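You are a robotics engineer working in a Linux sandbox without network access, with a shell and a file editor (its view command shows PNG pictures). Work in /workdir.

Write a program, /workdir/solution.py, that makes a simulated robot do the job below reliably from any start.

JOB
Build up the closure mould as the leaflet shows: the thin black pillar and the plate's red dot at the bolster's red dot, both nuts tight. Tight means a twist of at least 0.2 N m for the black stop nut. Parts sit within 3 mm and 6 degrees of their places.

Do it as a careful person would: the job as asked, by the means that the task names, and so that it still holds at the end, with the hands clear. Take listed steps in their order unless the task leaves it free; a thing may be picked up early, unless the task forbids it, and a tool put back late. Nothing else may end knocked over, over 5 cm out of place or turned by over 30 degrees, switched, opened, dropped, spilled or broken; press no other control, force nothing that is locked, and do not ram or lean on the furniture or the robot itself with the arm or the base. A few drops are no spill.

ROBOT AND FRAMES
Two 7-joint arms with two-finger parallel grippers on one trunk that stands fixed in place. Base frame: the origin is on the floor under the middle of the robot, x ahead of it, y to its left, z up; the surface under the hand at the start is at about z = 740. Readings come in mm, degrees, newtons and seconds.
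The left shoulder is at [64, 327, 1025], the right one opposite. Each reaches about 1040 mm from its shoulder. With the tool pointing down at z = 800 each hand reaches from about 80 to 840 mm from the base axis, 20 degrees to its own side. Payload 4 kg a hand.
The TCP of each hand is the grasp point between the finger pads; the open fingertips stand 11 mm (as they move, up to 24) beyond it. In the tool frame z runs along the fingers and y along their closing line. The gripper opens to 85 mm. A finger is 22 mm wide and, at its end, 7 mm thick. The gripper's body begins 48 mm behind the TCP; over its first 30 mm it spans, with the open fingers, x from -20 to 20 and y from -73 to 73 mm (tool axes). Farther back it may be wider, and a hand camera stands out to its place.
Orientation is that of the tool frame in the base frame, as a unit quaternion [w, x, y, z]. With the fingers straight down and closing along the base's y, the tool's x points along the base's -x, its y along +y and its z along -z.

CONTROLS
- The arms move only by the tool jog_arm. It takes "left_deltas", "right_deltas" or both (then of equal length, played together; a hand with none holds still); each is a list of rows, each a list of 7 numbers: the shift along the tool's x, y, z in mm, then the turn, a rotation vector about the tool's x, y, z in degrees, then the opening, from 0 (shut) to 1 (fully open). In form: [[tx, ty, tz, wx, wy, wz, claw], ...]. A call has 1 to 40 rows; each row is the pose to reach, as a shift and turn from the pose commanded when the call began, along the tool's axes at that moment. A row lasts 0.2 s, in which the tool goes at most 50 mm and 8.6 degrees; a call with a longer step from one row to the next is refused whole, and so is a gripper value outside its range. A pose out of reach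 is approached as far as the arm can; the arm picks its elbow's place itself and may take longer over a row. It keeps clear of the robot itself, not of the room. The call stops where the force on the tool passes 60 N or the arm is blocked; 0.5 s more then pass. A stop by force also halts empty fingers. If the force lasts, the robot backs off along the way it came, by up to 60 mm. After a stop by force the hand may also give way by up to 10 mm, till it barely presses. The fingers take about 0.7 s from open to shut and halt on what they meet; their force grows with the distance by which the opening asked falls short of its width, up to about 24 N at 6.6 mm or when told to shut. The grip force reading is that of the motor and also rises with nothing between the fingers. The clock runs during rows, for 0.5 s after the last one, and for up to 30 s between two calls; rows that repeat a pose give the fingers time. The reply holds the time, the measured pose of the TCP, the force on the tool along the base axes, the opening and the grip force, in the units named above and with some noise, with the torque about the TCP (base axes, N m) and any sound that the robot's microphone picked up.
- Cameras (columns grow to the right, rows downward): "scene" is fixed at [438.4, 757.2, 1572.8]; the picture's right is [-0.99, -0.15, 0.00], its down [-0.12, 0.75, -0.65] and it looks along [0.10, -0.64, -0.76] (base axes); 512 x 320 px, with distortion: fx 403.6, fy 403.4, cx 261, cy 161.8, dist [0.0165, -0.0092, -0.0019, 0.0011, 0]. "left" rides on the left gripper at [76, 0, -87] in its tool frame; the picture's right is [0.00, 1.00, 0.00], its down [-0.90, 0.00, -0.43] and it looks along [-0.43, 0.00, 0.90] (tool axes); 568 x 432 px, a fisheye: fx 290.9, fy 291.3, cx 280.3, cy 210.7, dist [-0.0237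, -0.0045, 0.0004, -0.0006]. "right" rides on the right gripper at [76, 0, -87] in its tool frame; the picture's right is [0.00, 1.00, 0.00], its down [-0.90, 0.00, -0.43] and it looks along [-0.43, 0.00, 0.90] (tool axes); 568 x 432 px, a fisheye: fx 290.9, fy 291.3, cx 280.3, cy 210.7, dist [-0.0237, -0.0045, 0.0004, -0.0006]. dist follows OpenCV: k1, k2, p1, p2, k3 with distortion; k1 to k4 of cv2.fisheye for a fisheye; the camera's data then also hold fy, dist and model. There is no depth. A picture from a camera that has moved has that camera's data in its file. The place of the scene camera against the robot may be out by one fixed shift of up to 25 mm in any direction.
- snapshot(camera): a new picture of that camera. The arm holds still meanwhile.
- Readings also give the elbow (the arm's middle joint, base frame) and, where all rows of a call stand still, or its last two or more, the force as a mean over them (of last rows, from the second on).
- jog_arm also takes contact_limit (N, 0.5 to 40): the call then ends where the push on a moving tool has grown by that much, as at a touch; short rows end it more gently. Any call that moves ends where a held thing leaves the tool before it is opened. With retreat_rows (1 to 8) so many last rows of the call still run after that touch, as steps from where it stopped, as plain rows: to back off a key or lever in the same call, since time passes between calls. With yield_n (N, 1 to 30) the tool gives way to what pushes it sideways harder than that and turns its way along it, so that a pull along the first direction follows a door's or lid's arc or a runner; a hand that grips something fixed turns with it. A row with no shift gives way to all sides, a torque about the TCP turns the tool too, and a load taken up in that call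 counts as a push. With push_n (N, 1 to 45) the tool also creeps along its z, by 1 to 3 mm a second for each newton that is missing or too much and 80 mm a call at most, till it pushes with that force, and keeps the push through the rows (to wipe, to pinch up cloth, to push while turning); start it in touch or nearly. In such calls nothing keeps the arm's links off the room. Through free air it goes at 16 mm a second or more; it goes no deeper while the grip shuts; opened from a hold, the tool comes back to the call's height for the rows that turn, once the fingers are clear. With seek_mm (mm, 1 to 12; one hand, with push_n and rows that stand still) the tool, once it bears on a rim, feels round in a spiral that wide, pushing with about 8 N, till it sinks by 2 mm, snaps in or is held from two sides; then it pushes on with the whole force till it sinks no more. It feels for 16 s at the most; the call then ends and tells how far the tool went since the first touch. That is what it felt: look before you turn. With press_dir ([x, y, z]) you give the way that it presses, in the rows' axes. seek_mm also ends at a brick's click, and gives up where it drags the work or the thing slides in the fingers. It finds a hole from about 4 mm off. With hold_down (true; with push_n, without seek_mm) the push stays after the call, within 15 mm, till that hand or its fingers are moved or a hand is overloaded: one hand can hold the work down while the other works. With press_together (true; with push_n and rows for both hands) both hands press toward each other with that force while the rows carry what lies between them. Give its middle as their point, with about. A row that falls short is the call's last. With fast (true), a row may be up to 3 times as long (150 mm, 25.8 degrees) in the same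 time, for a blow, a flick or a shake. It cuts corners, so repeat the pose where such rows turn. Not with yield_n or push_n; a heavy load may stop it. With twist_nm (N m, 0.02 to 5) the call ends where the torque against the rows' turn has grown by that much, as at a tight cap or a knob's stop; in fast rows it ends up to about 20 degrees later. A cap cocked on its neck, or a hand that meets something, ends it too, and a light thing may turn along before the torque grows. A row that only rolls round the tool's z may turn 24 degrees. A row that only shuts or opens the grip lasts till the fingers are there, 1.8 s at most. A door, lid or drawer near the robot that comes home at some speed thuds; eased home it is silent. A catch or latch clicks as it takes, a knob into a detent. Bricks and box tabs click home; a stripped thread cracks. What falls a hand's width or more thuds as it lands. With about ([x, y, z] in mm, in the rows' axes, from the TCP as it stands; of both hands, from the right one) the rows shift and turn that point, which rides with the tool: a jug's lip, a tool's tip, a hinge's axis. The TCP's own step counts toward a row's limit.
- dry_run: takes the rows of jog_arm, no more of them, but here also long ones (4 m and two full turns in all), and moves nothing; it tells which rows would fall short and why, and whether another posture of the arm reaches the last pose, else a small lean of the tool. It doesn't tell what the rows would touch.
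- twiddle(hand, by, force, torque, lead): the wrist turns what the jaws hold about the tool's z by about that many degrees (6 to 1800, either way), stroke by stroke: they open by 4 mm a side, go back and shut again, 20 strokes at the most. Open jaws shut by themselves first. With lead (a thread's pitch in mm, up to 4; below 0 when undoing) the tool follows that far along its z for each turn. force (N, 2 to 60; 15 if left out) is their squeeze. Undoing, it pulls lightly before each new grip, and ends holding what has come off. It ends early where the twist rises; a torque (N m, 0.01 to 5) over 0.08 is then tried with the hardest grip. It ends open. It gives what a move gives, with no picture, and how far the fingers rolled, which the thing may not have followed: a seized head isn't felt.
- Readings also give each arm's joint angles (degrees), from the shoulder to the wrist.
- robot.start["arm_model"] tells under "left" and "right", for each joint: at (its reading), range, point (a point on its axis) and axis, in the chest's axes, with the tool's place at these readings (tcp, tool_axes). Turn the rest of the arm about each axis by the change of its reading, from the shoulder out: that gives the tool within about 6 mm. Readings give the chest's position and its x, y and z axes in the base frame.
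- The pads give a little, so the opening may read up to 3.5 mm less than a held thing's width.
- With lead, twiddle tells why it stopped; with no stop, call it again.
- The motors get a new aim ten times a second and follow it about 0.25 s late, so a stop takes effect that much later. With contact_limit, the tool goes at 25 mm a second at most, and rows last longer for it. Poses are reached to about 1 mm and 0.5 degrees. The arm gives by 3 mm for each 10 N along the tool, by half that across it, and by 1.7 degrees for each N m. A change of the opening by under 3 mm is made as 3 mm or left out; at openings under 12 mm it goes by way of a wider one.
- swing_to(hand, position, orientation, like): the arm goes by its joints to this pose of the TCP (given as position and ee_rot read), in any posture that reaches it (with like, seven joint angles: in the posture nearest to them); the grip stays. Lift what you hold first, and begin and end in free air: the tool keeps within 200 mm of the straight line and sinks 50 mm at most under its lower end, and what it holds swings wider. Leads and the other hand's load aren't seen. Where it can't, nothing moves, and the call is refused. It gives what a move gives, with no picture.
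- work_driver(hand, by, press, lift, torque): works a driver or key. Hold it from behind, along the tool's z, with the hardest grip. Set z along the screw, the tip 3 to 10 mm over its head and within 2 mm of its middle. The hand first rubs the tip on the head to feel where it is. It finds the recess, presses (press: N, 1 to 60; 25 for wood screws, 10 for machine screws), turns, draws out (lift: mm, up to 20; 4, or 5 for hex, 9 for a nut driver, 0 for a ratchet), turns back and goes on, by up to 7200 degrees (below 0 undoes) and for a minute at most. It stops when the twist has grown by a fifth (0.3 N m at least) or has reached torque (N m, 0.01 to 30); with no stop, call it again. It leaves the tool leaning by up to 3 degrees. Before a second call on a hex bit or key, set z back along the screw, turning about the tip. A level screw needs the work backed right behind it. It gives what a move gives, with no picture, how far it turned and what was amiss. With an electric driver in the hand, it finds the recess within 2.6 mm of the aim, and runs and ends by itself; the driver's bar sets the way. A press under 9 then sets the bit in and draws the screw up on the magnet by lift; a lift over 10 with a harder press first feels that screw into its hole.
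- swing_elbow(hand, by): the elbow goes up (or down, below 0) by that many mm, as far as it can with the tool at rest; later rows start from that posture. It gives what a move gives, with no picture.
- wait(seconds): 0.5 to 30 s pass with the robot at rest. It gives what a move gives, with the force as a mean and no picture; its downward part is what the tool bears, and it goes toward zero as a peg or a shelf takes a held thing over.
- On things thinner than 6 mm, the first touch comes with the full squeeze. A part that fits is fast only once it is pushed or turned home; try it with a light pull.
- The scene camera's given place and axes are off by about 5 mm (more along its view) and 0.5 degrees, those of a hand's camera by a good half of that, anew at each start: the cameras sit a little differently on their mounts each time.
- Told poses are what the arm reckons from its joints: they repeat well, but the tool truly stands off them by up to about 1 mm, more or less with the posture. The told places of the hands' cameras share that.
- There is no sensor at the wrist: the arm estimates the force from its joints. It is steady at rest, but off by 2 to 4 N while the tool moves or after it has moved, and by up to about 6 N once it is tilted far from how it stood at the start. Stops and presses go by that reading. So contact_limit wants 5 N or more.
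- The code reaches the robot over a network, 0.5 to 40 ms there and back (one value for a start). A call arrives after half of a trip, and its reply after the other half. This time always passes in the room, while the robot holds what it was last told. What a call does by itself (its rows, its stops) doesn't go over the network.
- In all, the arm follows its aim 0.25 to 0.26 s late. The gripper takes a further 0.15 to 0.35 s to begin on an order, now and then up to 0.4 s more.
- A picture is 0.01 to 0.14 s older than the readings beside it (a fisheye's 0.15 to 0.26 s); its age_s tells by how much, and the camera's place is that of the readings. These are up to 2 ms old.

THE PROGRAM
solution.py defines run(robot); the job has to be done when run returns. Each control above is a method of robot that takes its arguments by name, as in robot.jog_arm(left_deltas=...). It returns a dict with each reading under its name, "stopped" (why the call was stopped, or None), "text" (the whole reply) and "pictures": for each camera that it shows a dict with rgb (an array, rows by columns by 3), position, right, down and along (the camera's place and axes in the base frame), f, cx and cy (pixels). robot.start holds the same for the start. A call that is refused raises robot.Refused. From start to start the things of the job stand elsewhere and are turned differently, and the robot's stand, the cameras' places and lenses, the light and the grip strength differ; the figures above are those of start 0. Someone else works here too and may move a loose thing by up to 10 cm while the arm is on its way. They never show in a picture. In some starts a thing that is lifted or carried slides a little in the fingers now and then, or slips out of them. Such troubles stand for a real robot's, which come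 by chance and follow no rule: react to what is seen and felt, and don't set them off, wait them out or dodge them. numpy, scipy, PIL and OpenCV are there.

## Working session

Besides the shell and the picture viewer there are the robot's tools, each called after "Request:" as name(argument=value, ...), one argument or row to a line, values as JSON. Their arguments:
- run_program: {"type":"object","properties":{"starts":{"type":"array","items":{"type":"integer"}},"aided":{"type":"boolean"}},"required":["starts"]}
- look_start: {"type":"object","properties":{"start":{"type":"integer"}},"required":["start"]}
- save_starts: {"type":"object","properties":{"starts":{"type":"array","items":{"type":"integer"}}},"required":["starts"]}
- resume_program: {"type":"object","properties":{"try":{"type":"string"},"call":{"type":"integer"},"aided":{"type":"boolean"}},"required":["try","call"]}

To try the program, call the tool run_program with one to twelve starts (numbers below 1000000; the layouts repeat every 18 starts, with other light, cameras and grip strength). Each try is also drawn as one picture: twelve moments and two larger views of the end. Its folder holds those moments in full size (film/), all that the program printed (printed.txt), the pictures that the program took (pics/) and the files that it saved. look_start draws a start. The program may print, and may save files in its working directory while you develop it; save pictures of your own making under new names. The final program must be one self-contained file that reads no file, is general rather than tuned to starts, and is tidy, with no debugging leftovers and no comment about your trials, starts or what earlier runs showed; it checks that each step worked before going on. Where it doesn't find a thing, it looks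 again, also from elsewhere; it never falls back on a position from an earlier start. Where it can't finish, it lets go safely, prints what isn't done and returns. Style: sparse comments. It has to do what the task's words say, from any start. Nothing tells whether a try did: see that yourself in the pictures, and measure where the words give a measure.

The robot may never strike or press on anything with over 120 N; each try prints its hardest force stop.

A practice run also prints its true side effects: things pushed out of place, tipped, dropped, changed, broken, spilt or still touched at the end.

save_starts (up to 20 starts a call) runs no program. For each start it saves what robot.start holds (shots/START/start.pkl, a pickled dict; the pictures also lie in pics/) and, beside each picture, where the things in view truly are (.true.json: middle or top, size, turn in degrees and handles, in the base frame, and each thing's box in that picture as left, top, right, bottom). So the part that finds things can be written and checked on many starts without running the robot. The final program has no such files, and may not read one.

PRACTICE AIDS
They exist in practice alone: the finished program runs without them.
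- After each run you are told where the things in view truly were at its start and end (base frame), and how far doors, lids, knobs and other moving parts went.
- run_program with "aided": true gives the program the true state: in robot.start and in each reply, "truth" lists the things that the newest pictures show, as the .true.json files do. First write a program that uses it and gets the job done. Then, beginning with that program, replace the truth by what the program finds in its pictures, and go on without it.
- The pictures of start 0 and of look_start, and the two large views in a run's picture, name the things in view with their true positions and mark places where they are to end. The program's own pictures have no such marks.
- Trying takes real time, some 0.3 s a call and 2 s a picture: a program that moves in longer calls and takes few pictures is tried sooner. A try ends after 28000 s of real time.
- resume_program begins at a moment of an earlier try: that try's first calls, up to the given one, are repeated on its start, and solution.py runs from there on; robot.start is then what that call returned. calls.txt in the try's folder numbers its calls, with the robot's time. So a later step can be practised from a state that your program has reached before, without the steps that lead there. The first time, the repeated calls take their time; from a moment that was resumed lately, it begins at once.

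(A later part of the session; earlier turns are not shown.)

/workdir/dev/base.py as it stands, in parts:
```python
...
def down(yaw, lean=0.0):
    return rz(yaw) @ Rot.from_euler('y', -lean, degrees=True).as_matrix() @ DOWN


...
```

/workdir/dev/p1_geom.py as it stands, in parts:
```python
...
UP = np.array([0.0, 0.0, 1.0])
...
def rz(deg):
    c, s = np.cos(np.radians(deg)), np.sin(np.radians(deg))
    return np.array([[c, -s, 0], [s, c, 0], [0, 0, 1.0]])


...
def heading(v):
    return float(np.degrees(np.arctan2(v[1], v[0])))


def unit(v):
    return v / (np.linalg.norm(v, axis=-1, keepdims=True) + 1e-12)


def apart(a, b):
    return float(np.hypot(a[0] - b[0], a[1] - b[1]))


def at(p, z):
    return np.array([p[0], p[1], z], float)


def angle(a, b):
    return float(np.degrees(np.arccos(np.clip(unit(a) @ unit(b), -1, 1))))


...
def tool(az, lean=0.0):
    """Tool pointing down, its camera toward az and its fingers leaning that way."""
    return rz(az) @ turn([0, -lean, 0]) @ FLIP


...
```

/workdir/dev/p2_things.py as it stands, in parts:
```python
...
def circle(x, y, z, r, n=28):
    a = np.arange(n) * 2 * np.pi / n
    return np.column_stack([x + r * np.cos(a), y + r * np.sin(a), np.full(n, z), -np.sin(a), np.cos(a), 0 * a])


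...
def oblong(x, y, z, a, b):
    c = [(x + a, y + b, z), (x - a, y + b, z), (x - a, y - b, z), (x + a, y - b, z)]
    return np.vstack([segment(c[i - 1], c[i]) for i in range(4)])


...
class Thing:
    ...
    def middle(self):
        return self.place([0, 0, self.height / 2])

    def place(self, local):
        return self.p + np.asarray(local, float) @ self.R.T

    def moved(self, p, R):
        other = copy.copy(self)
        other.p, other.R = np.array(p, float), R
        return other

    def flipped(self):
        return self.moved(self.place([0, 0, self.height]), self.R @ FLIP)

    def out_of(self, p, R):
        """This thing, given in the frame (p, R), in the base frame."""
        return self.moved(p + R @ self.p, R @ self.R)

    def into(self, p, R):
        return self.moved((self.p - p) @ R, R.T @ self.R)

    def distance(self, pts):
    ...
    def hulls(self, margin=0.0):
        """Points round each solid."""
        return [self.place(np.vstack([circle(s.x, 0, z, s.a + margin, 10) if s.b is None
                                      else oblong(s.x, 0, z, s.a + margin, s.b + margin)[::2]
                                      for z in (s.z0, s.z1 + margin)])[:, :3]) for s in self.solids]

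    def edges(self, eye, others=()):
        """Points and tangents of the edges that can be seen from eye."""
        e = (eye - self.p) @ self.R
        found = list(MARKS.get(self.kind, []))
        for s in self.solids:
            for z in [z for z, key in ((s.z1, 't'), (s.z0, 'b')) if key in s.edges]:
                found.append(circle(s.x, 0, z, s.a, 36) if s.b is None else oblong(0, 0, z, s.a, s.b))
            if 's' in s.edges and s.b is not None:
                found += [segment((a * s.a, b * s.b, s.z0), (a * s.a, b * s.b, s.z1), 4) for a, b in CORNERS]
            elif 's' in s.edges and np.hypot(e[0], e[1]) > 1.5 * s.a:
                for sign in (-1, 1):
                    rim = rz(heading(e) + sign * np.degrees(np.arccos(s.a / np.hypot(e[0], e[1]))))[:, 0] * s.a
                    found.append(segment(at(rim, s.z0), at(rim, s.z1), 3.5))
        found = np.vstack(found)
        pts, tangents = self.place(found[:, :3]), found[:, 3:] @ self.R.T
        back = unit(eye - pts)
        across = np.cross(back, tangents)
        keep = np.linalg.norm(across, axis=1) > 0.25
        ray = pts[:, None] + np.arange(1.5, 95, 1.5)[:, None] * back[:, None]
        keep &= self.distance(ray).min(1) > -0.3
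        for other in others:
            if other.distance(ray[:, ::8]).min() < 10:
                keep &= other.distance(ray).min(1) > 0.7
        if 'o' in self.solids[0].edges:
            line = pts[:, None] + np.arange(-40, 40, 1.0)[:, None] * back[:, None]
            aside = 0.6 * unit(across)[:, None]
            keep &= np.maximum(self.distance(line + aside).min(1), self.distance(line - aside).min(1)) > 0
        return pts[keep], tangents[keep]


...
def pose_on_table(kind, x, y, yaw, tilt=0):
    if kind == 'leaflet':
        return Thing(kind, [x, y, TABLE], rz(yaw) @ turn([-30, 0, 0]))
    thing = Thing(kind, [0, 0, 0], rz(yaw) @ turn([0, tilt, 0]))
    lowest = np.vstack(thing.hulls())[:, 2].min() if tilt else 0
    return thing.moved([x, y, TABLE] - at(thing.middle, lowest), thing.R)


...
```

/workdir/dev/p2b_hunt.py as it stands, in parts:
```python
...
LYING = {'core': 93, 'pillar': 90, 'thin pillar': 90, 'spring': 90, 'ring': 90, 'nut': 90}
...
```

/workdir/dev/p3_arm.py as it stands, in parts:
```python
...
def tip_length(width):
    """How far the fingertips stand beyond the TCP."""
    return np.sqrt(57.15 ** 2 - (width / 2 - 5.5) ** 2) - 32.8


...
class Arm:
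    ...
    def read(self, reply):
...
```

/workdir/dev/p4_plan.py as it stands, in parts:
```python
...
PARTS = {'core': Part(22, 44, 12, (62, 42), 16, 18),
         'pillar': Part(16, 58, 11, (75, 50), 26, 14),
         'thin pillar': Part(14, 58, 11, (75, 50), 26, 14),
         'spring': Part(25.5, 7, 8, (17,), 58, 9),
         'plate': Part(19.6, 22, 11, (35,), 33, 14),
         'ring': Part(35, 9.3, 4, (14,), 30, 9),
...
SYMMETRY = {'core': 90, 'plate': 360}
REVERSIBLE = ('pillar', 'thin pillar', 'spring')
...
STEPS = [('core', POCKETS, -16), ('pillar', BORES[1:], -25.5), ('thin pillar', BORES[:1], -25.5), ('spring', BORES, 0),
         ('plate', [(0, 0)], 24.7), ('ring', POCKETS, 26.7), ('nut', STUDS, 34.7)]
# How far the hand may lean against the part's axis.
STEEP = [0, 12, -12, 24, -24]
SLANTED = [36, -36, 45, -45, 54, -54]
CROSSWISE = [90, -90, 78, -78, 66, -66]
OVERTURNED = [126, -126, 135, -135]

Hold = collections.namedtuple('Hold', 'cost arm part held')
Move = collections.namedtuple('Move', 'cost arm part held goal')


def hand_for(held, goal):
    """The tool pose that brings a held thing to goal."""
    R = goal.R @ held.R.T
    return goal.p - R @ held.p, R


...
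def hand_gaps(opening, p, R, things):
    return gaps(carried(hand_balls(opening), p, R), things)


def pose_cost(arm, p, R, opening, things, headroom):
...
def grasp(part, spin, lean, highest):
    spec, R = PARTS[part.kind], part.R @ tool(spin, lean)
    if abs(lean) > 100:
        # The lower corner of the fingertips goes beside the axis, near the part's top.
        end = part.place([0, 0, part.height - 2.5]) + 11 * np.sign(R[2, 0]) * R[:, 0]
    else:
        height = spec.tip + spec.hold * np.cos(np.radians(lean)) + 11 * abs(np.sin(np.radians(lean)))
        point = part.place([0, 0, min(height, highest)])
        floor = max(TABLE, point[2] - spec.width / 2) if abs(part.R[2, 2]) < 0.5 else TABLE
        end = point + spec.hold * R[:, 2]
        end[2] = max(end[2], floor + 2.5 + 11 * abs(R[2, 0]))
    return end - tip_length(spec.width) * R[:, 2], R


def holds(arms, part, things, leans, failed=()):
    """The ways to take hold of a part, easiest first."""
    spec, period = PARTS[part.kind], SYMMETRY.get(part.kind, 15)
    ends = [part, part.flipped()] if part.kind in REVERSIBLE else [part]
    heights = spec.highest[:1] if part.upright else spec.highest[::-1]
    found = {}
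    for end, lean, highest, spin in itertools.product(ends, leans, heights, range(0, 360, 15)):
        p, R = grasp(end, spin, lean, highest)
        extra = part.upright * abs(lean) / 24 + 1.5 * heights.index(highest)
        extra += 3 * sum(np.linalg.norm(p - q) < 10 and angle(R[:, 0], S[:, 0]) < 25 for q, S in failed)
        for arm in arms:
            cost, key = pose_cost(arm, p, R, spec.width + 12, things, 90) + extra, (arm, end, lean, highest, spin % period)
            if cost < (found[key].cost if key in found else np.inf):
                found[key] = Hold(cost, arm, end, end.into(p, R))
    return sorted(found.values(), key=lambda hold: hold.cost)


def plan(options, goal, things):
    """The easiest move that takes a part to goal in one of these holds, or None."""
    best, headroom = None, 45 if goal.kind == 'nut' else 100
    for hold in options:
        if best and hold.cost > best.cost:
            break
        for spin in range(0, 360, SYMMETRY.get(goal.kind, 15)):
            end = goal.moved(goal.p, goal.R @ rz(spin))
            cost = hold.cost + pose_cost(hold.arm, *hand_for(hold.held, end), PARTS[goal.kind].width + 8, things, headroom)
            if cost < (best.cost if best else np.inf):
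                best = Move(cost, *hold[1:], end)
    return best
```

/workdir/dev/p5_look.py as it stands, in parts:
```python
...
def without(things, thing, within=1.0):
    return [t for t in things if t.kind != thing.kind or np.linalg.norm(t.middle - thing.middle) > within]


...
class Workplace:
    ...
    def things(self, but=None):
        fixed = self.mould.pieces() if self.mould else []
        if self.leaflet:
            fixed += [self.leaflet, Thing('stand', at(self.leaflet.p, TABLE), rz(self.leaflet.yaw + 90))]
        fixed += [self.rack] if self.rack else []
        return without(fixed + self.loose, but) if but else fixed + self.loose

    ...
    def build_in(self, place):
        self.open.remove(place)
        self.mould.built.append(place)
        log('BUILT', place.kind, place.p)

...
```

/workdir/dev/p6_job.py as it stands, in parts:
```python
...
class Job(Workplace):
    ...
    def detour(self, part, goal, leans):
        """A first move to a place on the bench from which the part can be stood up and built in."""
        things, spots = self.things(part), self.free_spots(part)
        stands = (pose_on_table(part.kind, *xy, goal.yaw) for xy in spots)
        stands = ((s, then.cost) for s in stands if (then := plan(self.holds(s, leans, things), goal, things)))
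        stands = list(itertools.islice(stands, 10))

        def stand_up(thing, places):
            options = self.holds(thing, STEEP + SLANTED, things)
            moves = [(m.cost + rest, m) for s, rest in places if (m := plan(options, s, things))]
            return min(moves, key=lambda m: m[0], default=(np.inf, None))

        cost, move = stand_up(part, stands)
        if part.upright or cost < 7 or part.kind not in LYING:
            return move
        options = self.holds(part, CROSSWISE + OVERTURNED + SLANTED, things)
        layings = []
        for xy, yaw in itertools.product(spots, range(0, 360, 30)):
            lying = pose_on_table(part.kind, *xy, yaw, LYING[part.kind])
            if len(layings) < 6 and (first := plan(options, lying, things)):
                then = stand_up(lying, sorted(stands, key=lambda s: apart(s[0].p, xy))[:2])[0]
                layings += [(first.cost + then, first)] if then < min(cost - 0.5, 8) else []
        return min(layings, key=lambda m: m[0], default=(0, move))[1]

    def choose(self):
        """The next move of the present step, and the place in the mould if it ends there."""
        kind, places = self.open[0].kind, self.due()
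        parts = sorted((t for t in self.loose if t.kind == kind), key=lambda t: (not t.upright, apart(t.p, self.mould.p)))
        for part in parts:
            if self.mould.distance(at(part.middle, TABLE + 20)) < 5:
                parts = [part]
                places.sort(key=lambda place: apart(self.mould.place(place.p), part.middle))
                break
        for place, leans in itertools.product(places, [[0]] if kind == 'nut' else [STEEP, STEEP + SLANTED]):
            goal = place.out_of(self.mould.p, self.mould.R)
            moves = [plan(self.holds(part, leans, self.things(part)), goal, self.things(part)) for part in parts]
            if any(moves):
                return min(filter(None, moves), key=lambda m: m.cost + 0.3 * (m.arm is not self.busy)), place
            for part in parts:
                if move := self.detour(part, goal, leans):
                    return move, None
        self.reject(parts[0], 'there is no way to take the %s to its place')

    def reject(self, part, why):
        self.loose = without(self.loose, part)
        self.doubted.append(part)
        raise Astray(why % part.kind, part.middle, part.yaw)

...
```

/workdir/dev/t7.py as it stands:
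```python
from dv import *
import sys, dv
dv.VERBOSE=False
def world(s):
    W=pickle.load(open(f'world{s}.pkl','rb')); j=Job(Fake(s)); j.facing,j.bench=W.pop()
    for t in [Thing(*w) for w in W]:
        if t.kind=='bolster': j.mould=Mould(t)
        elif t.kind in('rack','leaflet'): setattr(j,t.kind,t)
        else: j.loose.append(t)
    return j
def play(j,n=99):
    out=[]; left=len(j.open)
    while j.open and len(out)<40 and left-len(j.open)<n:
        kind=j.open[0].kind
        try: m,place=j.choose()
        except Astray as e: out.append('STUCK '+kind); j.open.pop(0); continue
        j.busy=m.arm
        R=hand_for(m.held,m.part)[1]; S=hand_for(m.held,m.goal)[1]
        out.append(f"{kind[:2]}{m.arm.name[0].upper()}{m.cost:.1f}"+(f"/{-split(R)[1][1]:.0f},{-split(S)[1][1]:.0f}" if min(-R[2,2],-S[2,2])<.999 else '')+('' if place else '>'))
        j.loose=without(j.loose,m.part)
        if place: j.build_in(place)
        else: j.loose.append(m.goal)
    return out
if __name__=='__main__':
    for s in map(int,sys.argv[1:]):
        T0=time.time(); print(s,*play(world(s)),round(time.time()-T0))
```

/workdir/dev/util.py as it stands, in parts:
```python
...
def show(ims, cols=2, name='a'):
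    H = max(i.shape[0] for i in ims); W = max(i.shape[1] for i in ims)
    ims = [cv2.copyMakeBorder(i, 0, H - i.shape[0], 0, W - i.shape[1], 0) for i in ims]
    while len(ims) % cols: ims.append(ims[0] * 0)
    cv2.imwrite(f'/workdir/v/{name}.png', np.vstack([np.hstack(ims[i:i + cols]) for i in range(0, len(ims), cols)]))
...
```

```bash
cd /workdir/runs; cut -c1-175 012_start9/log.txt
```

```text
[0 0s] TRY 918.71
[1 432s]     mv l 5  to [977.3 279.2 814.2] err [ -6.    0.6 -29.4] [-0.3  1.8  0.1] F [-0.8 -0.2 -0.6] w 19.6 q [  8  77   7  34   9  28 -22] stopped in row 5 (left hand): th
[2 433s]     mv l 2  to [977.3 279.2 784.2] err [-0.5  0.2  0.1] [-0.   0.1 -0. ] F [-2.4 -0.6  1.2] w 19.6 q [  8  77   8  34  10  25 -24] 
[3 434s]     mv l 4  to [957.3 280.3 784.2] err [ 0.6 -0.3  0.2] [-0.1 -0.   0.1] F [ 0.4 -2.4  1.2] w 19.6 q [  9  74   9  43  10  20 -25] 
[3 434s] TRY 898.71
[4 436s]     mv l 4  to [957.3 280.3 814.2] err [ -5.9   1.1 -25.7] [0.3 1.8 0. ] F [ 0.   1.1 -5.8] w 19.6 q [  9  72   9  44  10  22 -24] 
[5 437s]     mv l 2  to [957.3 280.3 784.2] err [ 2.6 -0.3 11.4] [ 0.1 -0.9 -0. ] F [-1.6 -0.7 -3.3] w 19.6 q [ 10  72  10  44  10  19 -26] 
[7 438s]     mv l 5  to [937.4 281.4 784.2] err [ 3.1 -0.7 13.5] [ 0.1 -1.1 -0. ] F [-0.4  0.2 -2.2] w 19.6 q [ 11  69  12  52  10  14 -27] 
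[7 438s] TRY 878.71
[8 440s]     mv l 3  to [937.4 281.4 814.2] err [0.2 0.4 0.5] [-0.   0.1 -0. ] F [-0.5 -1.  -3.6] w 19.6 q [ 10  68  10  52  10  18 -25] 
[9 441s]     mv l 5  to [937.4 281.4 784.2] err [-0.1 -0.   0.3] [-0.   0.3 -0. ] F [-1.6  0.4 -5.9] w 19.6 q [ 10  70  11  51  10  15 -26] 
[10 442s]     mv l 4  to [917.4 282.5 784.2] err [0.  0.1 0.1] [-0.   0.1 -0. ] F [ 0.6 -0.5 -4.8] w 19.6 q [ 12  68  12  58  10  11 -27] 
[10 442s] TRY 858.71
[11 444s]     mv l 4  to [917.4 282.5 814.2] err [ 0.   0.1 -0.1] [-0.   0.3 -0. ] F [-0.9 -0.7 -3.6] w 19.6 q [ 11  65  11  58  10  14 -26] 
[12 445s]     mv l 4  to [917.4 282.5 784.2] err [ 0.3 -0.6  0.2] [-0.1 -0.1 -0. ] F [-0.5  0.1 -3.1] w 19.6 q [ 12  68  12  59  10  10 -27] 
[13 446s]     mv l 4  to [897.4 283.6 784.2] err [-0.2  0.3  0. ] [-0.1 -0.3 -0. ] F [-0.1 -0.3 -2.2] w 19.6 q [ 13  65  14  65   9   7 -28] 
[13 446s] TRY 838.71
[14 448s]     mv l 5  to [897.4 283.6 814.2] err [0.1 0.7 0.2] [-0.2  0.1  0.1] F [-1.2 -1.7 -2.3] w 19.6 q [ 12  62  12  65  10  10 -27] 
[15 449s]     mv l 5  to [897.4 283.6 784.2] err [0.1 0.3 0.1] [-0.1 -0.   0.1] F [-0.5 -0.9 -0.9] w 19.6 q [ 13  65  14  65   9   7 -28] 
[16 451s]     mv l 4  to [877.5 284.7 784.2] err [0.  0.2 0.3] [-0.1 -0.   0.1] F [-0.2  0.2 -2.4] w 19.6 q [ 14  63  15  71   9   3 -28] 
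[16 451s] TRY 818.71
[17 452s]     mv l 4  to [877.5 284.7 814.2] err [-0.2 -0.6 -0.5] [-0.2  0.1  0.1] F [-1.6  0.5 -3.7] w 19.6 q [ 14  60  14  71   9   6 -27] 
[18 453s]     mv l 4  to [877.5 284.7 784.2] err [ 0.4 -0.4  0.2] [-0.2  0.1  0.1] F [ 0.5 -0.9 -1.9] w 19.6 q [ 14  63  15  71   8   4 -28] 
[19 455s]     mv l 4  to [857.5 285.8 784.2] err [ 0.2 -0.1  0.2] [-0.1 -0.   0.1] F [-1.8 -0.2 -1.4] w 19.6 q [ 15  61  16  76   8   0 -28] 
[21 456s]     mv l 2  to [857.5 285.8 784.3] err [ 0.3 -0.1  0.2] [-0.1 -0.   0. ] F [ 0.5 -0.7  2.9] w 45.2 q [ 15  61  16  76   8   0 -28] 
[22 458s]     mv l 5  to [857.6 285.8 854.3] err [-0.4 -0.5  0.1] [-0.1 -0.   0. ] F [-1.3 -0.7  1.1] w 45.2 q [ 14  54  14  76   9   7 -26] 
[22 458s] EMPTY 900 0.79
[23 460s]     mv l 7  to [958.6 280.2 860. ] err [-0.2 -0.2  0.3] [ 0.3  0.2 -0.2] F [-1.3 -1.6 -0.2] w 45.2 q [ 1 67 -7 43 12 25 -6] 
[24 461s]     mv l 6  to [958.6 280.2 910. ] err [-0.3 -0.5  0.7] [ 0.3  0.1 -0.2] F [-1.6  0.6  0.1] w 45.2 q [ 1 64 -8 41 12 30 -6] 
[24 461s] EMPTY 930 0.79
[25 463s]     mv l 4  to [988.6 278.6 860. ] err [-0.2 -0.2 -0.2] [ 0.3 -0.1 -0.2] F [-0.9  0.9  1.5] w 45.2 q [ 1 74 -8 28 11 33 -4] 
[26 465s]     mv l 7  to [988.6 278.6 910. ] err [ 0.1 -0.4  0.7] [ 0.3 -0.1 -0.2] F [-1.3 -0.4 -0.2] w 45.2 q [ 2 72 -9 24 11 39 -3] 
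[26 465s] EMPTY 950 1.17
[27 466s]     mv l 4  to [1008.5  277.5  860. ] err [-0.3 -0.4 -0.1] [ 0.1  0.1 -0. ] F [-0.9  0.3  0.4] w 45.2 q [ 2 74 -6 36 12 17 -6] 
[28 468s]     mv l 7  to [1008.5  277.5  910. ] err [ 0.1 -0.5  0. ] [-0.  -0.  -0.1] F [-1.8  0.2  1. ] w 45.2 q [ 1 70 -7 34 11 22 -6] 
[28 468s] EMPTY 970 0.93
[29 469s]     mv l 4  to [1028.5  276.4  860. ] err [-0.3 -0.1  0.5] [ 0.  -0.   0.1] F [-1.6  0.3  0.8] w 45.2 q [ 2 79 -7 24 11 24 -4] 
[30 471s]     mv l 6  to [1028.5  276.4  910. ] err [-0.   0.1 -0.2] [ 0.  -0.  -0.2] F [-0.7 -1.5  1. ] w 45.2 q [ 2 76 -8 21 10 29 -3] 
[30 471s] EMPTY 985 1.28
[31 472s]     mv l 4  to [1043.5  275.5  860. ] err [ 0.4  0.2 -1. ] [-0.2  0.3  0. ] F [-0.2  0.1  2.3] w 45.2 q [ 2 80 -6 25 11 15 -5] 
[32 474s]     mv l 7  to [1043.5  275.5  910. ] err [ 0.5 -0.   0.6] [-0.2  0.   0. ] F [-1.2 -1.5  0.4] w 45.2 q [ 2 77 -7 24 10 19 -4] 
```

```bash
cd /workdir/runs; grep -E '^\[(9[3-9]|10[0-9]|11[0-3]|12[1-9]) ' 011_start11/log.txt | grep -v route | cut -c1-250 | tail -32; echo; grep -E '^\[(39[3-9]|40[0-9]|41[0-9]|42[0-4]) ' 011_start11/log.txt | cut -c1-230
```

```text
[98 234s]     mv r 20  to [ 447.5 -188.5  959. ] err [ 0.2  0.2 -0.2] [-0.  -0.1 -0. ] F [ 2.  -1.8 -3.9] w 85.1 q [ 59  16  26 112  23  48 -89] 
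[100 236s]     mv r 9  to [ 604.8 -160.3  983. ] err [-0.  -0.  -0.8] [-0.3 -0.   0. ] F [-1.3  0.  -0.7] w 85.1 q [ 24  39  13  63  -8  79 -52] 
[102 240s]     mv r 15  to [604.8 -67.1 983. ] err [ 0.9 -0.2 -0.7] [-0.1 -0.  -0.1] F [ 0.   0.1 -1.5] w 85.1 q [24 44 -5 52  4 84 12] 
[104 243s]     mv r 12  to [469.8 -18.2 954.5] err [-0.  -0.3 -0.2] [-0.1 -0.1 -0. ] F [ 1.7  0.2 -2.5] w 85.1 q [ 94  28  53 115  22  21 -69] 
[105 243s]   seat core [33. 27. 36.] 0.6:0.65 0.6:0.67 1.5:0.54 True true err [0.1 0.8 0.8]
[105 243s] BUILT core [33. 27. 36.]
[105 243s] MOVE core left [492.22 313.68 752.66] tilt 93.0 to [550.13 101.02 754.54] 93.0 cost 1.42 final False pick -29.21 [ 0. 33. -0.] put -30.0 [ 0. 33.  0.]
[106 251s]     mv r 24  to [ 306.8 -682.1 1080. ] err [0.1 0.2 0.4] [ 0.2  0.2 -0.2] F [ 0.3 -1.4 -1.7] w 85.1 q [-16  22  58  82 -18  86  19] 
[107 255s]     mv l 17  to [482.1 319.3 843.3] err [ 0.1 -0.8  0.3] [ 0.2  0.2 -0.2] F [-1.9  0.4  1.2] w 52.1 q [19 51 18 76  0 84 26] 
[108 255s]   seen core [-0.61  1.4   0.01] 0.29 true err [ 0.6  0.1 -0.3]
[109 256s]     mv l 5  to [466.5 330.6 813.3] err [ 0.  -0.4  0.7] [-0.1  0.1  0. ] F [-0.3  0.1  2.4] w 42.2 q [19 52 18 83  0 77 28] 
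[110 258s]     mv l 9 {'contact_limit': 9} to [466.5 330.6 777.1] err [-0.1 -0.1  0.3] [-0.1  0.1  0. ] F [-1.1  1.4  1.8] w 42.2 q [19 55 18 83  0 73 27] 
[111 260s]     mv l 2  to [466.4 330.6 777.2] err [-0.3  0.2  0.4] [-0.1  0.1  0. ] F [-0.1  1.1  1.8] w 0.0 q [19 55 18 83  0 73 27] stopped in row 2 (left hand): the held thing left the tool; the commanded pose is now the measured one
[112 261s]     mv l 2  to [466.1 330.8 777.6] err [0. 0. 0.] [0. 0. 0.] F [0.5 0.9 0. ] w 33.8 q [19 55 18 83  0 73 27] 
[113 263s]     mv l 5  to [466.1 330.8 843.3] err [0.1 0.  0.1] [-0.1  0.  -0. ] F [0.  1.4 0. ] w 33.8 q [19 49 18 82  1 80 28] 
[113 263s] ASTRAY the fingers did not close on the core
[121 278s]   review thin pillar 0.67 pillar 0.75 pillar 0.82 nut 0.83
[121 278s]   slot 0.01 0.76
[121 278s]   slot 0.88 0.69
[121 278s]   slot 0.02 0.75
[121 278s]   slot 0.0 0.83
[121 278s]   hunt core 19618 0.89+0.50(501,311,751 t98) 0.58+0.58(501,311,751 t97) 0.59+0.55(500,311,751 t96) 0.68+0.29(500,310,753 t88) 0.64+0.28(499,308,756 t88) 0.57+0.34(496,306,757 t87)
[121 278s]   FOUND core [500.45 311.86 752.49] 93.0 true err [ 2.4 -0.1 -0.5]
[121 278s] MOVE core left [500.45 311.86 752.49] tilt 93.0 to [550.13 101.02 754.54] 93.0 cost 1.74 final False pick -29.46 [ 0. -3.  0.] put -30.0 [ 0. -3.  0.]
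[122 290s]     mv l 13  to [493.  316.1 843.1] err [-0.2  0.2 -0.3] [ 0.3 -0.  -0.2] F [ 0.   0.4 -0.4] w 52.1 q [ 19  32  26 109 -23  41  50] 
[123 290s]   seen core [-1.33  0.36 -0.02] 0.27 true err [ 1.1  0.2 -0.5]
[124 291s]     mv l 4  to [493.4 315.5 813.1] err [-0.4  0.4 -0.3] [-0.1  0.3  0.1] F [1.4 0.6 2. ] w 42.2 q [ 17  35  23 110 -25  37  52] 
[125 294s]     mv l 10 {'contact_limit': 9} to [493.4 315.5 768.3] err [-0.3  0.3  0.4] [-0.1  0.3  0.1] F [ 0.8 -1.7  0.8] w 42.2 q [ 14  40  19 112 -28  30  55] 
[126 295s]     mv l 2  to [493.3 315.6 768.4] err [-0.4  0.   0.5] [-0.1  0.2  0. ] F [ 0.6 -1.3  1.5] w 22.0 q [ 14  40  19 112 -28  30  55] 
[127 297s]     mv l 6  to [493.2 315.6 818.6] err [ 0.  -0.2 -0.6] [-0.   0.1  0. ] F [ 1.5  0.6 -3.1] w 22.0 q [ 18  34  24 110 -25  38  52] 
[128 300s]     mv l 11  to [512.9 122.6 814.1] err [-0.1 -0.3 -0.3] [-0.2 -0.3 -0.2] F [-0.7  0.8 -2.7] w 21.7 q [ 40  41  24  98 -24  43  27] 
[129 300s]   in hand core [-0.4   0.23  0.45] [-0.05  0.26  0.06] 0.57 [-0.12  0.22  0.7 ] [-0.02  0.15 -0.05] 0.62  true err [-0.6 -0.3 -0.2]

[393 827s]     mv l 15  to [400.4  -0.5 983. ] err [ 0.4  0.2 -0.3] [0.  0.  0.1] F [1.6 1.6 1.3] w 85.1 q [51 25 10 86 -5 69 40] 
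[394 827s]   review nut 0.71
[394 827s]   seat nut [-80.    0.   86.7] 2.5:0.18 12.3:0.16 False true err 
[394 827s]   seat nut [80.   0.  86.7] 3.1:0.11 6.3:0.14 True true err 
[394 827s]   hunt nut 9486 0.75+0.71(382,54,750 t74) 0.30+0.60(382,55,751 t81) 0.34+0.36(389,48,757 t165)
[394 827s]   FOUND nut [382.32  54.17 750.02] 73.74 true err 
[394 827s] MOVE nut right [382.32  54.17 750.02] tilt 73.74 to [414. -46. 740.] 0.0 cost 2.98 final False pick 144.83 [ -0.16 -19.74   0.  ] put 104.98 [ 0. 54. -0.]
[394 827s]   route [  0.   150.     0.89 231.94]
[395 842s]     mv l 24  to [ 306.8  682.3 1080. ] err [-0.1  0.1 -0.5] [-0.1  0.1 -0.2] F [ 1.3 -0.7  1.7] w 85.1 q [-17  22  57  82 -18  86  18] 
[395 842s]   route [ 25.   150.     1.12  47.14]
[396 849s]     mv r 31  to [404.   38.7 843. ] err [  3.4 -10.5  28. ] [-0.2 -0.2 -3.3] F [2.6 1.1 0.7] w 58.1 q [175 -72  91  89  56  79  59] 
[396 849s]   off the route None
[397 851s]     mv r 8  to [ 407.4   28.2 1000. ] err [ -0.1  -1.7 -26.5] [ 0.3 -0.2 -0.1] F [ 1.   0.5 -0.2] w 58.1 q [176 -60  90  81  44  85  64] 
[398 862s]   route [  0.   150.     1.15  65.8 ]
[399 869s]     mv r 32  to [404.   38.7 843. ] err [3.6 0.3 2.9] [ 0.3 -0.1 -0.5] F [ 1.4  0.1 -0.3] w 58.1 q [  8  54 -52  85  23  60  86] 
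[400 869s]   seen nut [ 0.71 -0.19 -0.02] 0.84 true err 
[401 870s]     mv r 5  to [394.8  45.5 813. ] err [-1.  -0.4  0. ] [0.1 0.1 0.3] F [ 1.7 -1.3 -0.8] w 47.9 q [ 10  56 -50  88  25  54  85] 
[402 871s]     mv r 2  to [394.8  45.5 813. ] err [-0.3  0.6 -0.1] [0.2 0.  0.2] F [ 0.1 -1.6  0.2] w 47.9 q [ 10  56 -50  88  25  55  85] 
[403 874s]     mv r 10 {'contact_limit': 9} to [394.8  45.5 770.9] err [-0.2  0.2 -0.4] [-0.1 -0.2  0.2] F [ 0.7 -0.9  1. ] w 47.9 q [ 11  60 -47  89  27  50  84] 
[404 875s]     mv r 2  to [394.7  45.6 770.8] err [-0.1  0.1 -0.2] [-0.1 -0.2  0.1] F [ 0.6 -1.1  0.9] w 27.7 q [ 11  60 -47  89  27  50  84] 
[405 877s]     mv r 6  to [394.7  45.6 820.7] err [0.3 0.1 0.3] [-0.1 -0.2  0.1] F [ 2.  -1.5 -1.4] w 27.7 q [ 10  56 -50  88  24  56  85] 
[405 877s]   route [ 0.    0.    0.4  29.78]
[406 881s]     mv r 16  to [409.9 -30.7 821.3] err [ 0.3  0.2 -0.1] [ 0.1  0.1 -0. ] F [-2.  -1.2 -3.6] w 27.7 q [58 64 -8 68 39 96 27] 
[407 881s]   in hand nut [-0.81  0.7   0.5 ] [ 0.02  0.33 -0.  ] 0.66 [-1.17  0.69  0.49] [ 0.05  0.36 -0.  ] 0.69  true err 
[408 883s]     mv r 8 {'contact_limit': 9} to [409.5 -31.6 786.7] err [ 0.1 -0.1  0.2] [-0.2  0.1 -0.1] F [ 0. -1. -4.] w 27.7 q [58 68 -8 67 39 94 26] 
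[409 886s]     mv r 15 {'contact_limit': 5} to [409.5 -31.6 768.7] err [-0.4  0.   8. ] [-0.4  0.1 -0.1] F [-1.4 -0.7 -5.5] w 27.7 q [59 69 -8 66 39 94 25] stopped in row 12 (right hand): the force on the tool changed by as much a
[409 886s]   set down [-0.36  0.    1.01]
[410 887s]     mv r 2  to [409.1 -31.6 776.7] err [0. 0. 0.] [0. 0. 0.] F [-1.1 -0.5 -5.9] w 35.7 q [59 69 -8 66 39 94 25] 
[411 889s]     mv r 6  to [409.1 -31.6 831.7] err [ 0.  -0.1  0.1] [ 0.3 -0.   0.1] F [-1.  -2.5 -6.5] w 35.7 q [58 63 -8 68 39 97 28] 
[411 889s] MOVE nut left [413.56 -46.24 756.85] tilt 0.0 to [540.62  -0.68 826.74] 0.0 cost 0.0 final True pick -45.02 [ 0.  0. -0.] put -30.02 [ 0.  0. -0.]
[411 889s]   route [ 0.    0.    0.68 30.66]
[412 895s]     mv r 27  to [ 306.8 -682.1 1080. ] err [-0.  -2.2 -2.8] [ 0.3 -0.2  0.2] F [ 0.5  0.9 -0.6] w 35.7 q [-33  18  32  82 -10  83  10] 
[412 895s]   route [  0.   150.     0.87  26.09]
[413 901s]     mv l 25  to [413.6 -46.2 848.7] err [-2.1 -0.1 -0.6] [ 0.2  0.2 -0.2] F [-0.3  0.8  0.5] w 58.5 q [ 56  40  15  88 -12  54   8] 
[414 901s]   seen nut [-0.95  0.59 -0.06] 0.91 true err 
[415 902s]     mv l 4  to [412.6 -45.7 818.7] err [-1.  -0.  -0.5] [ 0.   0.1 -0. ] F [1.3 1.5 1.4] w 47.1 q [ 56  42  14  90 -13  49   9] 
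[416 903s]     mv l 2  to [412.6 -45.7 818.7] err [-1.1 -0.3 -0.3] [ 0.  0. -0.] F [1.3 1.5 1.5] w 47.1 q [ 56  42  14  90 -13  49   9] 
[417 904s]     mv l 2  to [412.6 -45.7 818.7] err [-1.1 -0.2 -0.4] [ 0.  0. -0.] F [1.3 1.6 1.5] w 47.1 q [ 56  42  14  90 -13  49   9] 
[418 906s]     mv l 8 {'contact_limit': 9} to [412.6 -45.7 783.7] err [-0.5  0.2 -0.6] [ 0.   0.1 -0. ] F [-0.2  0.2  2.3] w 47.1 q [ 56  46  15  92 -15  45  10] 
[419 907s]     mv l 2  to [412.5 -45.6 783.5] err [-0.3  0.1 -0.1] [-0. -0. -0.] F [-0.2  0.8  2.5] w 28.1 q [ 56  46  15  92 -15  45  10] 
[420 909s]     mv l 6  to [412.4 -45.6 833.5] err [-0.4 -0.5  1. ] [-0. -0. -0.] F [ 1.5 -0.4 -1.7] w 28.1 q [ 56  41  16  90 -13  51   9] 
[420 909s]   route [120.     0.     0.    75.09]
[421 912s]     mv l 14  to [540.3  -0.5 903.2] err [ 0.   0.3 -0.2] [-0.2  0.1 -0.1] F [ 0.6 -0.6 -0.1] w 28.1 q [ 44  44  20  69 -15  69   6] 
[422 912s]   in hand nut [ 0.22  0.34 -0.07] [ 0.02  0.23 -0.  ] 0.81 [ 0.64  0.28 -0.55] [ 0.02  1.03 -0.  ] 0.76  true err 
[422 912s]   mould [-0.17 -0.2   0.61] 0.02 0.6
[423 914s]     mv l 3  to [540.5  -0.6 884.9] err [-0.3  0.5 -0.8] [-0.2 -0.1 -0.1] F [ 0.6 -0.2  1.4] w 28.1 q [ 44  46  20  70 -16  67   6] 
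[424 915s]     mv l 2  to [536.6  -0.7 883.8] err [-0.2 -0.6 -0.3] [-0.1  0.1 -0.1] F [2.3 0.4 0.4] w 28.1 q [ 45  45  20  71 -16  67   6] 
```

```bash
cd /workdir/runs; grep -h -E 'twiddle' 00*/log.txt 01*/log.txt | cut -c1-520; grep -B8 -m1 twiddle 008_start3/log.txt | cut -c1-220
```

```text
[328 729s]   text twiddle fingers rolled: 540.0 | strokes: 4
[328 729s]   twiddled [ 522.9 -452.4  875.6] 42.0 None [  14.7   39.6   48.5   96.1  -34.1   59.8 -149.8]
[330 774s]   text twiddle fingers rolled: 540.0 | strokes: 4
[330 774s]   twiddled [ 523.5 -452.5  874.3] 42.0 None [  16.    40.1   50.3   96.6  -35.3   59.6 -148.9]
[332 819s]   text twiddle fingers rolled: 540.0 | strokes: 4
[332 819s]   twiddled [ 523.8 -452.3  873. ] 42.0 None [  16.6   40.8   51.2   96.5  -35.8   59.9 -148.6]
[334 865s]   text twiddle fingers rolled: 540.0 | strokes: 4
[334 865s]   twiddled [ 523.3 -452.4  871.8] 42.0 None [  17.1   41.3   51.8   96.3  -35.9   60.3 -148.5]
[336 938s]   text twiddle fingers rolled: 402.0 | strokes: 8 | stopped: the twist at the wrist rose to the torque asked for
[336 938s]   twiddled [ 523.2 -451.9  873. ] 41.6 the twist at the wrist rose to the torque asked for [ -2.2  33.7  18.7  95.6 -12.2  52.3 -42.9]
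[364 1021s]   text twiddle fingers rolled: 540.0 | strokes: 4
[364 1021s]   twiddled [ 410.3 -566.   875.7] 41.6 None [   2.4   36.1   55.9  106.9  -36.2   57.1 -140.9]
[366 1067s]   text twiddle fingers rolled: 540.0 | strokes: 4
[366 1067s]   twiddled [ 410.  -565.7  874.2] 41.6 None [   3.2   36.7   57.1  107.3  -37.3   57.1 -139.5]
[368 1112s]   text twiddle fingers rolled: 540.0 | strokes: 4
[368 1112s]   twiddled [ 410.5 -565.7  873.4] 41.6 None [   3.4   36.8   57.6  107.7  -38.    56.8 -138.5]
[370 1168s]   text twiddle fingers rolled: 540.0 | strokes: 5
[370 1168s]   twiddled [ 410.7 -565.9  872.1] 42.0 None [   3.9   37.2   58.1  107.7  -38.3   56.8 -138.5]
[372 1196s]   text twiddle fingers rolled: 115.0 | strokes: 3 | stopped: the twist at the wrist rose to the torque asked for
[372 1196s]   twiddled [ 410.2 -566.3  872.4] 42.0 the twist at the wrist rose to the torque asked for [-17.1  28.3  24.4 107.  -15.9  47.6 -34.9]
[322 686s]     mv r 6  to [ 631.2 -516.9  833.6] err [-0.2 -0.1  0.8] [ 0.1 -0.1 -0. ] F [-0.9  1.1 -0.2] w 28.1 q [-29  53 -22  67  20  63  -9] 
[322 686s]   route [120.     0.     0.    74.66]
[323 689s]     mv r 14  to [ 522.7 -453.   902.8] err [ 0.3  0.4 -0. ] [-0. -0. -0.] F [ 0.6 -0.5  0.7] w 28.1 q [-32  34 -26  92  17  58 -14] 
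[324 689s]   in hand nut [ 1.06  0.55 -0.46] [ 0.05  0.16 -0.  ] 0.88 true err 
[324 689s]   mould [-1.8  -0.04  0.92] 0.18 0.46
[325 691s]     mv r 3  to [ 522.  -452.6  885.2] err [ 0.1 -0.3 -0.5] [-0.1 -0.   0.3] F [-1.7  1.8 -0.7] w 28.1 q [-32  35 -26  93  17  56 -15] 
[326 693s]     mv r 12 {'contact_limit': 6} to [ 522.  -452.6  863.2] err [ 0.2  0.4 14. ] [-0.1 -0.   0.3] F [-0.2  1.1  0. ] w 28.1 q [-31  36 -25  94  18  54 -15] stopped in row 7 (right hand): the force on the tool c
[326 693s]   short by 10.99
[328 729s]   text twiddle fingers rolled: 540.0 | strokes: 4
```

```bash
cd /workdir/dev; mkdir -p bak1; cp p*.py bak1/; python - <<'E'
import re
s=open('p4_plan.py').read()
s=s.replace('''STEEP = [0, 12, -12, 24, -24]
SLANTED = [36, -36, 45, -45, 54, -54]
CROSSWISE = [90, -90, 78, -78, 66, -66]
OVERTURNED = [126, -126, 135, -135]

Hold = collections.namedtuple('Hold', 'cost arm part held')
Move = collections.namedtuple('Move', 'cost arm part held goal')
''','''STEEP = [0, 12, -12, 24, -24]
SLANTED = [36, -36, 45, -45, 54, -54]
CROSSWISE = [sign * lean for lean in (66, 78, 90, 102, 114, 126, 135, 144) for sign in (1, -1)]

# held is the part in the tool frame; skew is how far the shutting fingers turn a lying part.
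Hold = collections.namedtuple('Hold', 'cost arm part held opening skew', defaults=(None, 0))
Move = collections.namedtuple('Move', Hold._fields + ('goal',))
Push = collections.namedtuple('Push', 'cost arm part start axes shift')
''')
s=s.replace('''    if abs(lean) > 100:
        # The lower corner of the fingertips goes beside the axis, near the part's top.
''','''    if part.tilt > 150:
        # The lower corner of the fingertips goes beside the axis, at the end that is down.
''')
s=s[:s.index('def holds(')]+'''def holds(arms, part, things, leans, failed=(), heights=None):
    """The ways to take hold of a part, easiest first."""
    spec, period = PARTS[part.kind], SYMMETRY.get(part.kind, 15)
    ends = [part, part.flipped()] if part.kind in REVERSIBLE else [part]
    heights = heights or (spec.highest[:1] if part.upright else spec.highest[::-1])
    found = {}
    for end, lean, highest, spin in itertools.product(ends, leans, heights, range(0, 360, 15)):
        p, R = grasp(end, spin, lean, highest)
        extra = part.upright * abs(lean) / 24 + 1.5 * heights.index(highest)
        extra += 3 * sum(np.linalg.norm(p - q) < 10 and angle(R[:, 0], S[:, 0]) < 25 for q, S in failed)
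        for arm in arms:
            cost, key = pose_cost(arm, p, R, spec.width + 12, things, 90) + extra, (arm, end, lean, highest, spin % period)
            if cost < (found[key].cost if key in found else np.inf):
                found[key] = Hold(cost, arm, end, end.into(p, R), spec.width + 12)
    return sorted(found.values(), key=lambda hold: hold.cost)


def fits_in(part, things):
    return min(thing.distance(part.skin()).min() for thing in things) > -1.5


def skewed_holds(arms, part, things, failed=()):
    """Holds askew across a lying part, for where the hand cannot get square to it."""
    found = []
    for skew in (20, -20, 40, -40, 56, -56) if 70 < part.tilt < 110 else ():
        if not all(fits_in(part.swung(share * skew), things) for share in (0.5, 1)):
            continue
        for hold in holds(arms, part.swung(skew), things, SLANTED + CROSSWISE, failed, [part.height / 2]):
            p, R = hand_for(hold.held, hold.part)
            opening = next((o for o in range(35, 86, 10) if hand_gaps(o, p, R, [part])[1] > 3.5), None)
            if opening and hand_gaps(opening, p, R, things).min() > 0.5:
                found.append(Hold(hold.cost + abs(skew) / 20, hold.arm, hold.part.swung(-skew), hold.held, opening, skew))
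    return sorted(found, key=lambda hold: hold.cost)


def pushes(arms, part, things):
    """The ways to push a part along with the side of the shut fingers, easiest first."""
    skin, found = part.skin(), []
    for az in heading(part.R[:, 2]) + np.arange(0, 360, 15):
        way = rz(az)[:, 0]
        behind = skin[abs((skin - part.middle) @ np.cross(UP, way)) < 14]
        foot = at(part.middle - (((part.middle - behind) @ way).max() + 19) * way, behind[:, 2].min() + 2.5)
        rolling = 2 * np.linalg.norm(np.cross(part.R[:, 2], way)) * (abs(part.R[2, 2]) < 0.5)
        hands = [(arm, tool(az + side, lean)) for arm in arms for side in (90, -90) for lean in STEEP + SLANTED]
        hands = [(0, arm, foot + 11 * abs(R[2, 0]) * UP - tip_length(0) * R[:, 2], R) for arm, R in hands]
        for length in range(0, 131, 13):
            hands = [(max(cost, pose_cost(arm, p + length * way, R, 0, things, 80)), arm, p, R) for cost, arm, p, R in hands]
            hands = [hand for hand in hands if hand[0] < np.inf]
            end = part.moved(part.p + max(length - 6, 0) * way, part.R)
            if not hands or not fits_in(end, things):
                break
            if length > 30:
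                cost, arm, p, R = min(hands, key=lambda hand: hand[0])
                found.append(Push(cost + rolling + length / 40, arm, end, p, R, length * way))
    return sorted(found, key=lambda push: push.cost)


'''+s[s.index('def plan('):]
open('p4_plan.py','w').write(s)

s=open('p2_things.py').read()
s=s.replace('''    def out_of(self, p, R):''','''    def swung(self, deg):
        return self.moved(self.middle + rz(deg) @ (self.p - self.middle), rz(deg) @ self.R)

    def out_of(self, p, R):''')
s=s.replace('''    def edges(self, eye, others=()):
        """Points and tangents of the edges that can be seen from eye."""''','''    def skin(self):
        """Points all over the sides."""
        return self.place(np.vstack([circle(s.x, 0, z, s.a, 12) if s.b is None else oblong(s.x, 0, z, s.a, s.b)[::2]
                                     for s in self.solids for z in np.linspace(s.z0, s.z1, int((s.z1 - s.z0) / 8) + 2)])[:, :3])

    def edges(self, eye, others=()):
        """Points and tangents of the edges that can be seen from eye."""''')
open('p2_things.py','w').write(s)

s=open('p6_job.py').read()
s=s.replace('''        options = self.holds(part, CROSSWISE + OVERTURNED + SLANTED, things)
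''','''        options = self.holds(part, SLANTED + CROSSWISE, things) or skewed_holds(self.arms, part, things, self.failed)
''')
s=s.replace('''        self.reject(parts[0], 'there is no way to take the %s to its place')
''','''        for part in parts:
            if push := self.push_for(part):
                return push, None
        self.reject(parts[0], 'there is no way to take the %s to its place')
''')
s=s.replace('''    def choose(self):''','''    def push_for(self, part):
        """A push that brings a part to where the fingers get round it."""
        things, (near, _, right, left) = self.things(part), self.bench
        best, tried = None, 0
        for push in pushes(self.arms, part, things):
            x, y, _ = push.part.middle @ rz(self.facing)
            if x < near + 50 or not right + 50 < y < left - 50:
                continue
            if tried > 60 or best and push.cost > best.cost:
                break
            tried, options = tried + 1, self.holds(push.part, STEEP + SLANTED + CROSSWISE, things)
            if options and (not best or push.cost + options[0].cost < best.cost):
                best = push._replace(cost=push.cost + options[0].cost)
        return best

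    def choose(self):''')
open('p6_job.py','w').write(s)
E
cat > t33.py <<'E'
from t7 import *
cv2.setNumThreads(1)
def staged(s,kind,rng):
    j=world(s)
    for k,places,z in STEPS:
        n=len(places) if k!=kind else rng.integers(len(places))
        for _ in range(n):
            c=sorted([t for t in j.loose if t.kind==k],key=lambda t:apart(t.p,j.mould.p))
            j.loose=without(j.loose,c[0]); j.build_in(j.open[0])
        if k==kind: break
    return j
def case(i):
    rng=np.random.default_rng(i); s=[0,2,3,9,11,16][i%6]
    kind=['core','pillar','spring','nut','core','pillar','thin pillar','ring'][(i//6)%8]
    j=staged(s,kind,rng)
    part=sorted([t for t in j.loose if t.kind==kind],key=lambda t:apart(t.p,j.mould.p))[0]
    j.loose=without(j.loose,part); th=j.things()
    for _ in range(200):
        u=max(0,rng.uniform(-.5,1)); c=part.middle*(1-u)+u*j.mould.p
        c=c[:2]+rng.normal(size=2)*(90 if kind!='ring' else 30)
        tilt=LYING[kind] if kind!='ring' else rng.choice([0,180,90],p=[.4,.5,.1])
        t=pose_on_table(kind,*c,rng.uniform(0,360),tilt)
        gap=lambda t:min(o.distance(t.skin()).min() for o in th)
        for k in range(12):
            if gap(t)>0: break
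            t=max((t.moved(t.p+3*rz(a)[:,0],t.R) for a in range(0,360,45)),key=gap)
        x,y,_=t.middle@rz(j.facing)
        if gap(t)>0 and x>j.bench[0]+15: break
    # the other parts of this kind are left where they are, but only this one may be taken
    others=[o for o in j.loose if o.kind==kind]
    for o in others: o.kind=o.kind+' '
    j.loose.append(t)
    return j,t,gap(t)
def one(i):
    j,t,g=case(i); T0=time.time(); out=[]; ok=False
    for n in range(6):
        try: m,place=j.choose()
        except Astray as e: out.append('STUCK'); break
        j.busy=m.arm
        j.loose=[o for o in j.loose if o.kind!=t.kind]
        if isinstance(m,Push):
            out.append(f'push{np.linalg.norm(m.shift):.0f}/{angle(m.shift,t.R[:,2]):.0f}:{m.cost:.1f}'); j.loose.append(m.part); continue
        out.append(('skew%d'%m.skew if m.skew else '')+('in' if place else 'lay' if m.goal.tilt>45 else 'stand')+f'{m.cost:.1f}')
        if place: ok=True; break
        j.loose.append(m.goal)
    return ok,f"{i} w{[0,2,3,9,11,16][i%6]} {t.kind} t{t.tilt:.0f} ({t.middle[0]:.0f},{t.middle[1]:.0f}) far{min(apart(t.middle,a.shoulder) for a in j.arms):.0f} gap{g:.0f} "+' '.join(out)+f' {time.time()-T0:.0f}s',out
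if __name__=='__main__':
    import multiprocessing as mp
    sel=range(int(sys.argv[1]),int(sys.argv[2])) if sys.argv[1]!='-' else list(map(int,sys.argv[2:]))
    n=0; lens=[]
    with mp.Pool(2) as p:
        for ok,l,out in p.imap(one,sel):
            n+=ok; lens.append(len(out))
            if not ok or len(out)>3 or 'push' in l or 'skew' in l or sys.argv[1]=='-': print(l,flush=True)
    print(n,'of',len(sel),np.bincount(lens))
E
export OMP_NUM_THREADS=1 OPENBLAS_NUM_THREADS=1; time python t33.py 0 96
```

```text
2 w3 core t93 (640,-298) far581 gap0 push117/15:5.3 lay1.6 stand3.4 in0.2 6s
12 w0 spring t90 (726,117) far699 gap1 STUCK 8s
13 w2 spring t90 (772,-120) far742 gap2 STUCK 5s
18 w0 nut t90 (725,108) far701 gap1 STUCK 1s
20 w3 nut t90 (764,-245) far709 gap14 skew20lay2.4 stand3.4 in0.0 2s
24 w0 core t93 (756,117) far728 gap22 skew40lay3.5 stand3.6 in0.1 3s
34 w11 pillar t90 (614,-22) far634 gap1 STUCK 12s
37 w2 thin pillar t90 (795,41) far790 gap1 STUCK 3s
47 w16 ring t90 (501,-159) far473 gap10 skew56lay3.2 stand3.2 in1.3 4s
50 w3 core t93 (584,-531) far561 gap0 push52/150:4.8 lay2.6 stand3.6 in0.1 7s
51 w9 core t93 (525,665) far573 gap0 push39/15:5.1 stand4.6 in0.0 8s
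62 w3 spring t90 (340,-596) far386 gap1 STUCK 9s
65 w16 spring t90 (755,-316) far695 gap8 skew56lay7.0 stand4.2 in0.2 4s
68 w3 nut t90 (594,-447) far547 gap0 skew56lay4.1 stand3.6 in0.0 2s
69 w9 nut t90 (759,403) far703 gap2 skew40lay3.0 stand3.4 in0.0 2s
70 w11 nut t90 (620,0) far650 gap2 STUCK 1s
74 w3 core t93 (583,-416) far530 gap2 STUCK 8s
76 w11 core t93 (812,394) far755 gap126 skew-20lay3.3 stand3.5 in0.0 3s
81 w9 pillar t90 (441,723) far547 gap3 STUCK 8s
82 w11 pillar t90 (713,193) far667 gap5 push52/180:5.2 stand3.5 in0.0 7s
87 of 96 [ 0 12 37 45  2]
real	2m31.653s
user	5m0.440s
sys	0m0.656s
```

```bash
cd /workdir/dev; cat > t34.py <<'E'
from t33 import *
def top(j,t,half=170,k=1.4):
    n=int(2*half*k); im=np.full((n,n,3),230,np.uint8)
    px=lambda P:np.rint(np.column_stack([-(P[:,1]-t.middle[1]),-(P[:,0]-t.middle[0])])*k+n/2).astype(np.int32)
    L=sorted([(h[:,2].max(),h,o) for o in j.things() for h in o.hulls()],key=lambda x:x[0])
    for z,h,o in L:
        if o.kind=='leaflet': continue
        g=int(np.clip(200-(z-740)*1.4,30,220))
        col=(0,0,255) if o.kind==t.kind and apart(o.p,t.p)<1 else (g,g,g)
        hull=cv2.convexHull(px(h)); cv2.fillConvexPoly(im,hull,col); cv2.polylines(im,[hull],True,(0,0,0))
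    for a in j.arms:
        q=px(np.array([t.middle,t.middle+60*unit(at(a.shoulder-t.middle,0))])); cv2.line(im,tuple(q[0].tolist()),tuple(q[1].tolist()),(255,0,0))
    return im
if __name__=='__main__':
    ims=[]
    for i in map(int,sys.argv[1:]):
        j,t,g=case(i); im=top(j,t); cv2.putText(im,f'{i} {t.kind}',(5,20),0,.6,(0,120,0),2); ims.append(im)
    show(ims,3)
E
python t34.py 12 13 18 34 37 62 70 74 81
```

```text
(no output)
```

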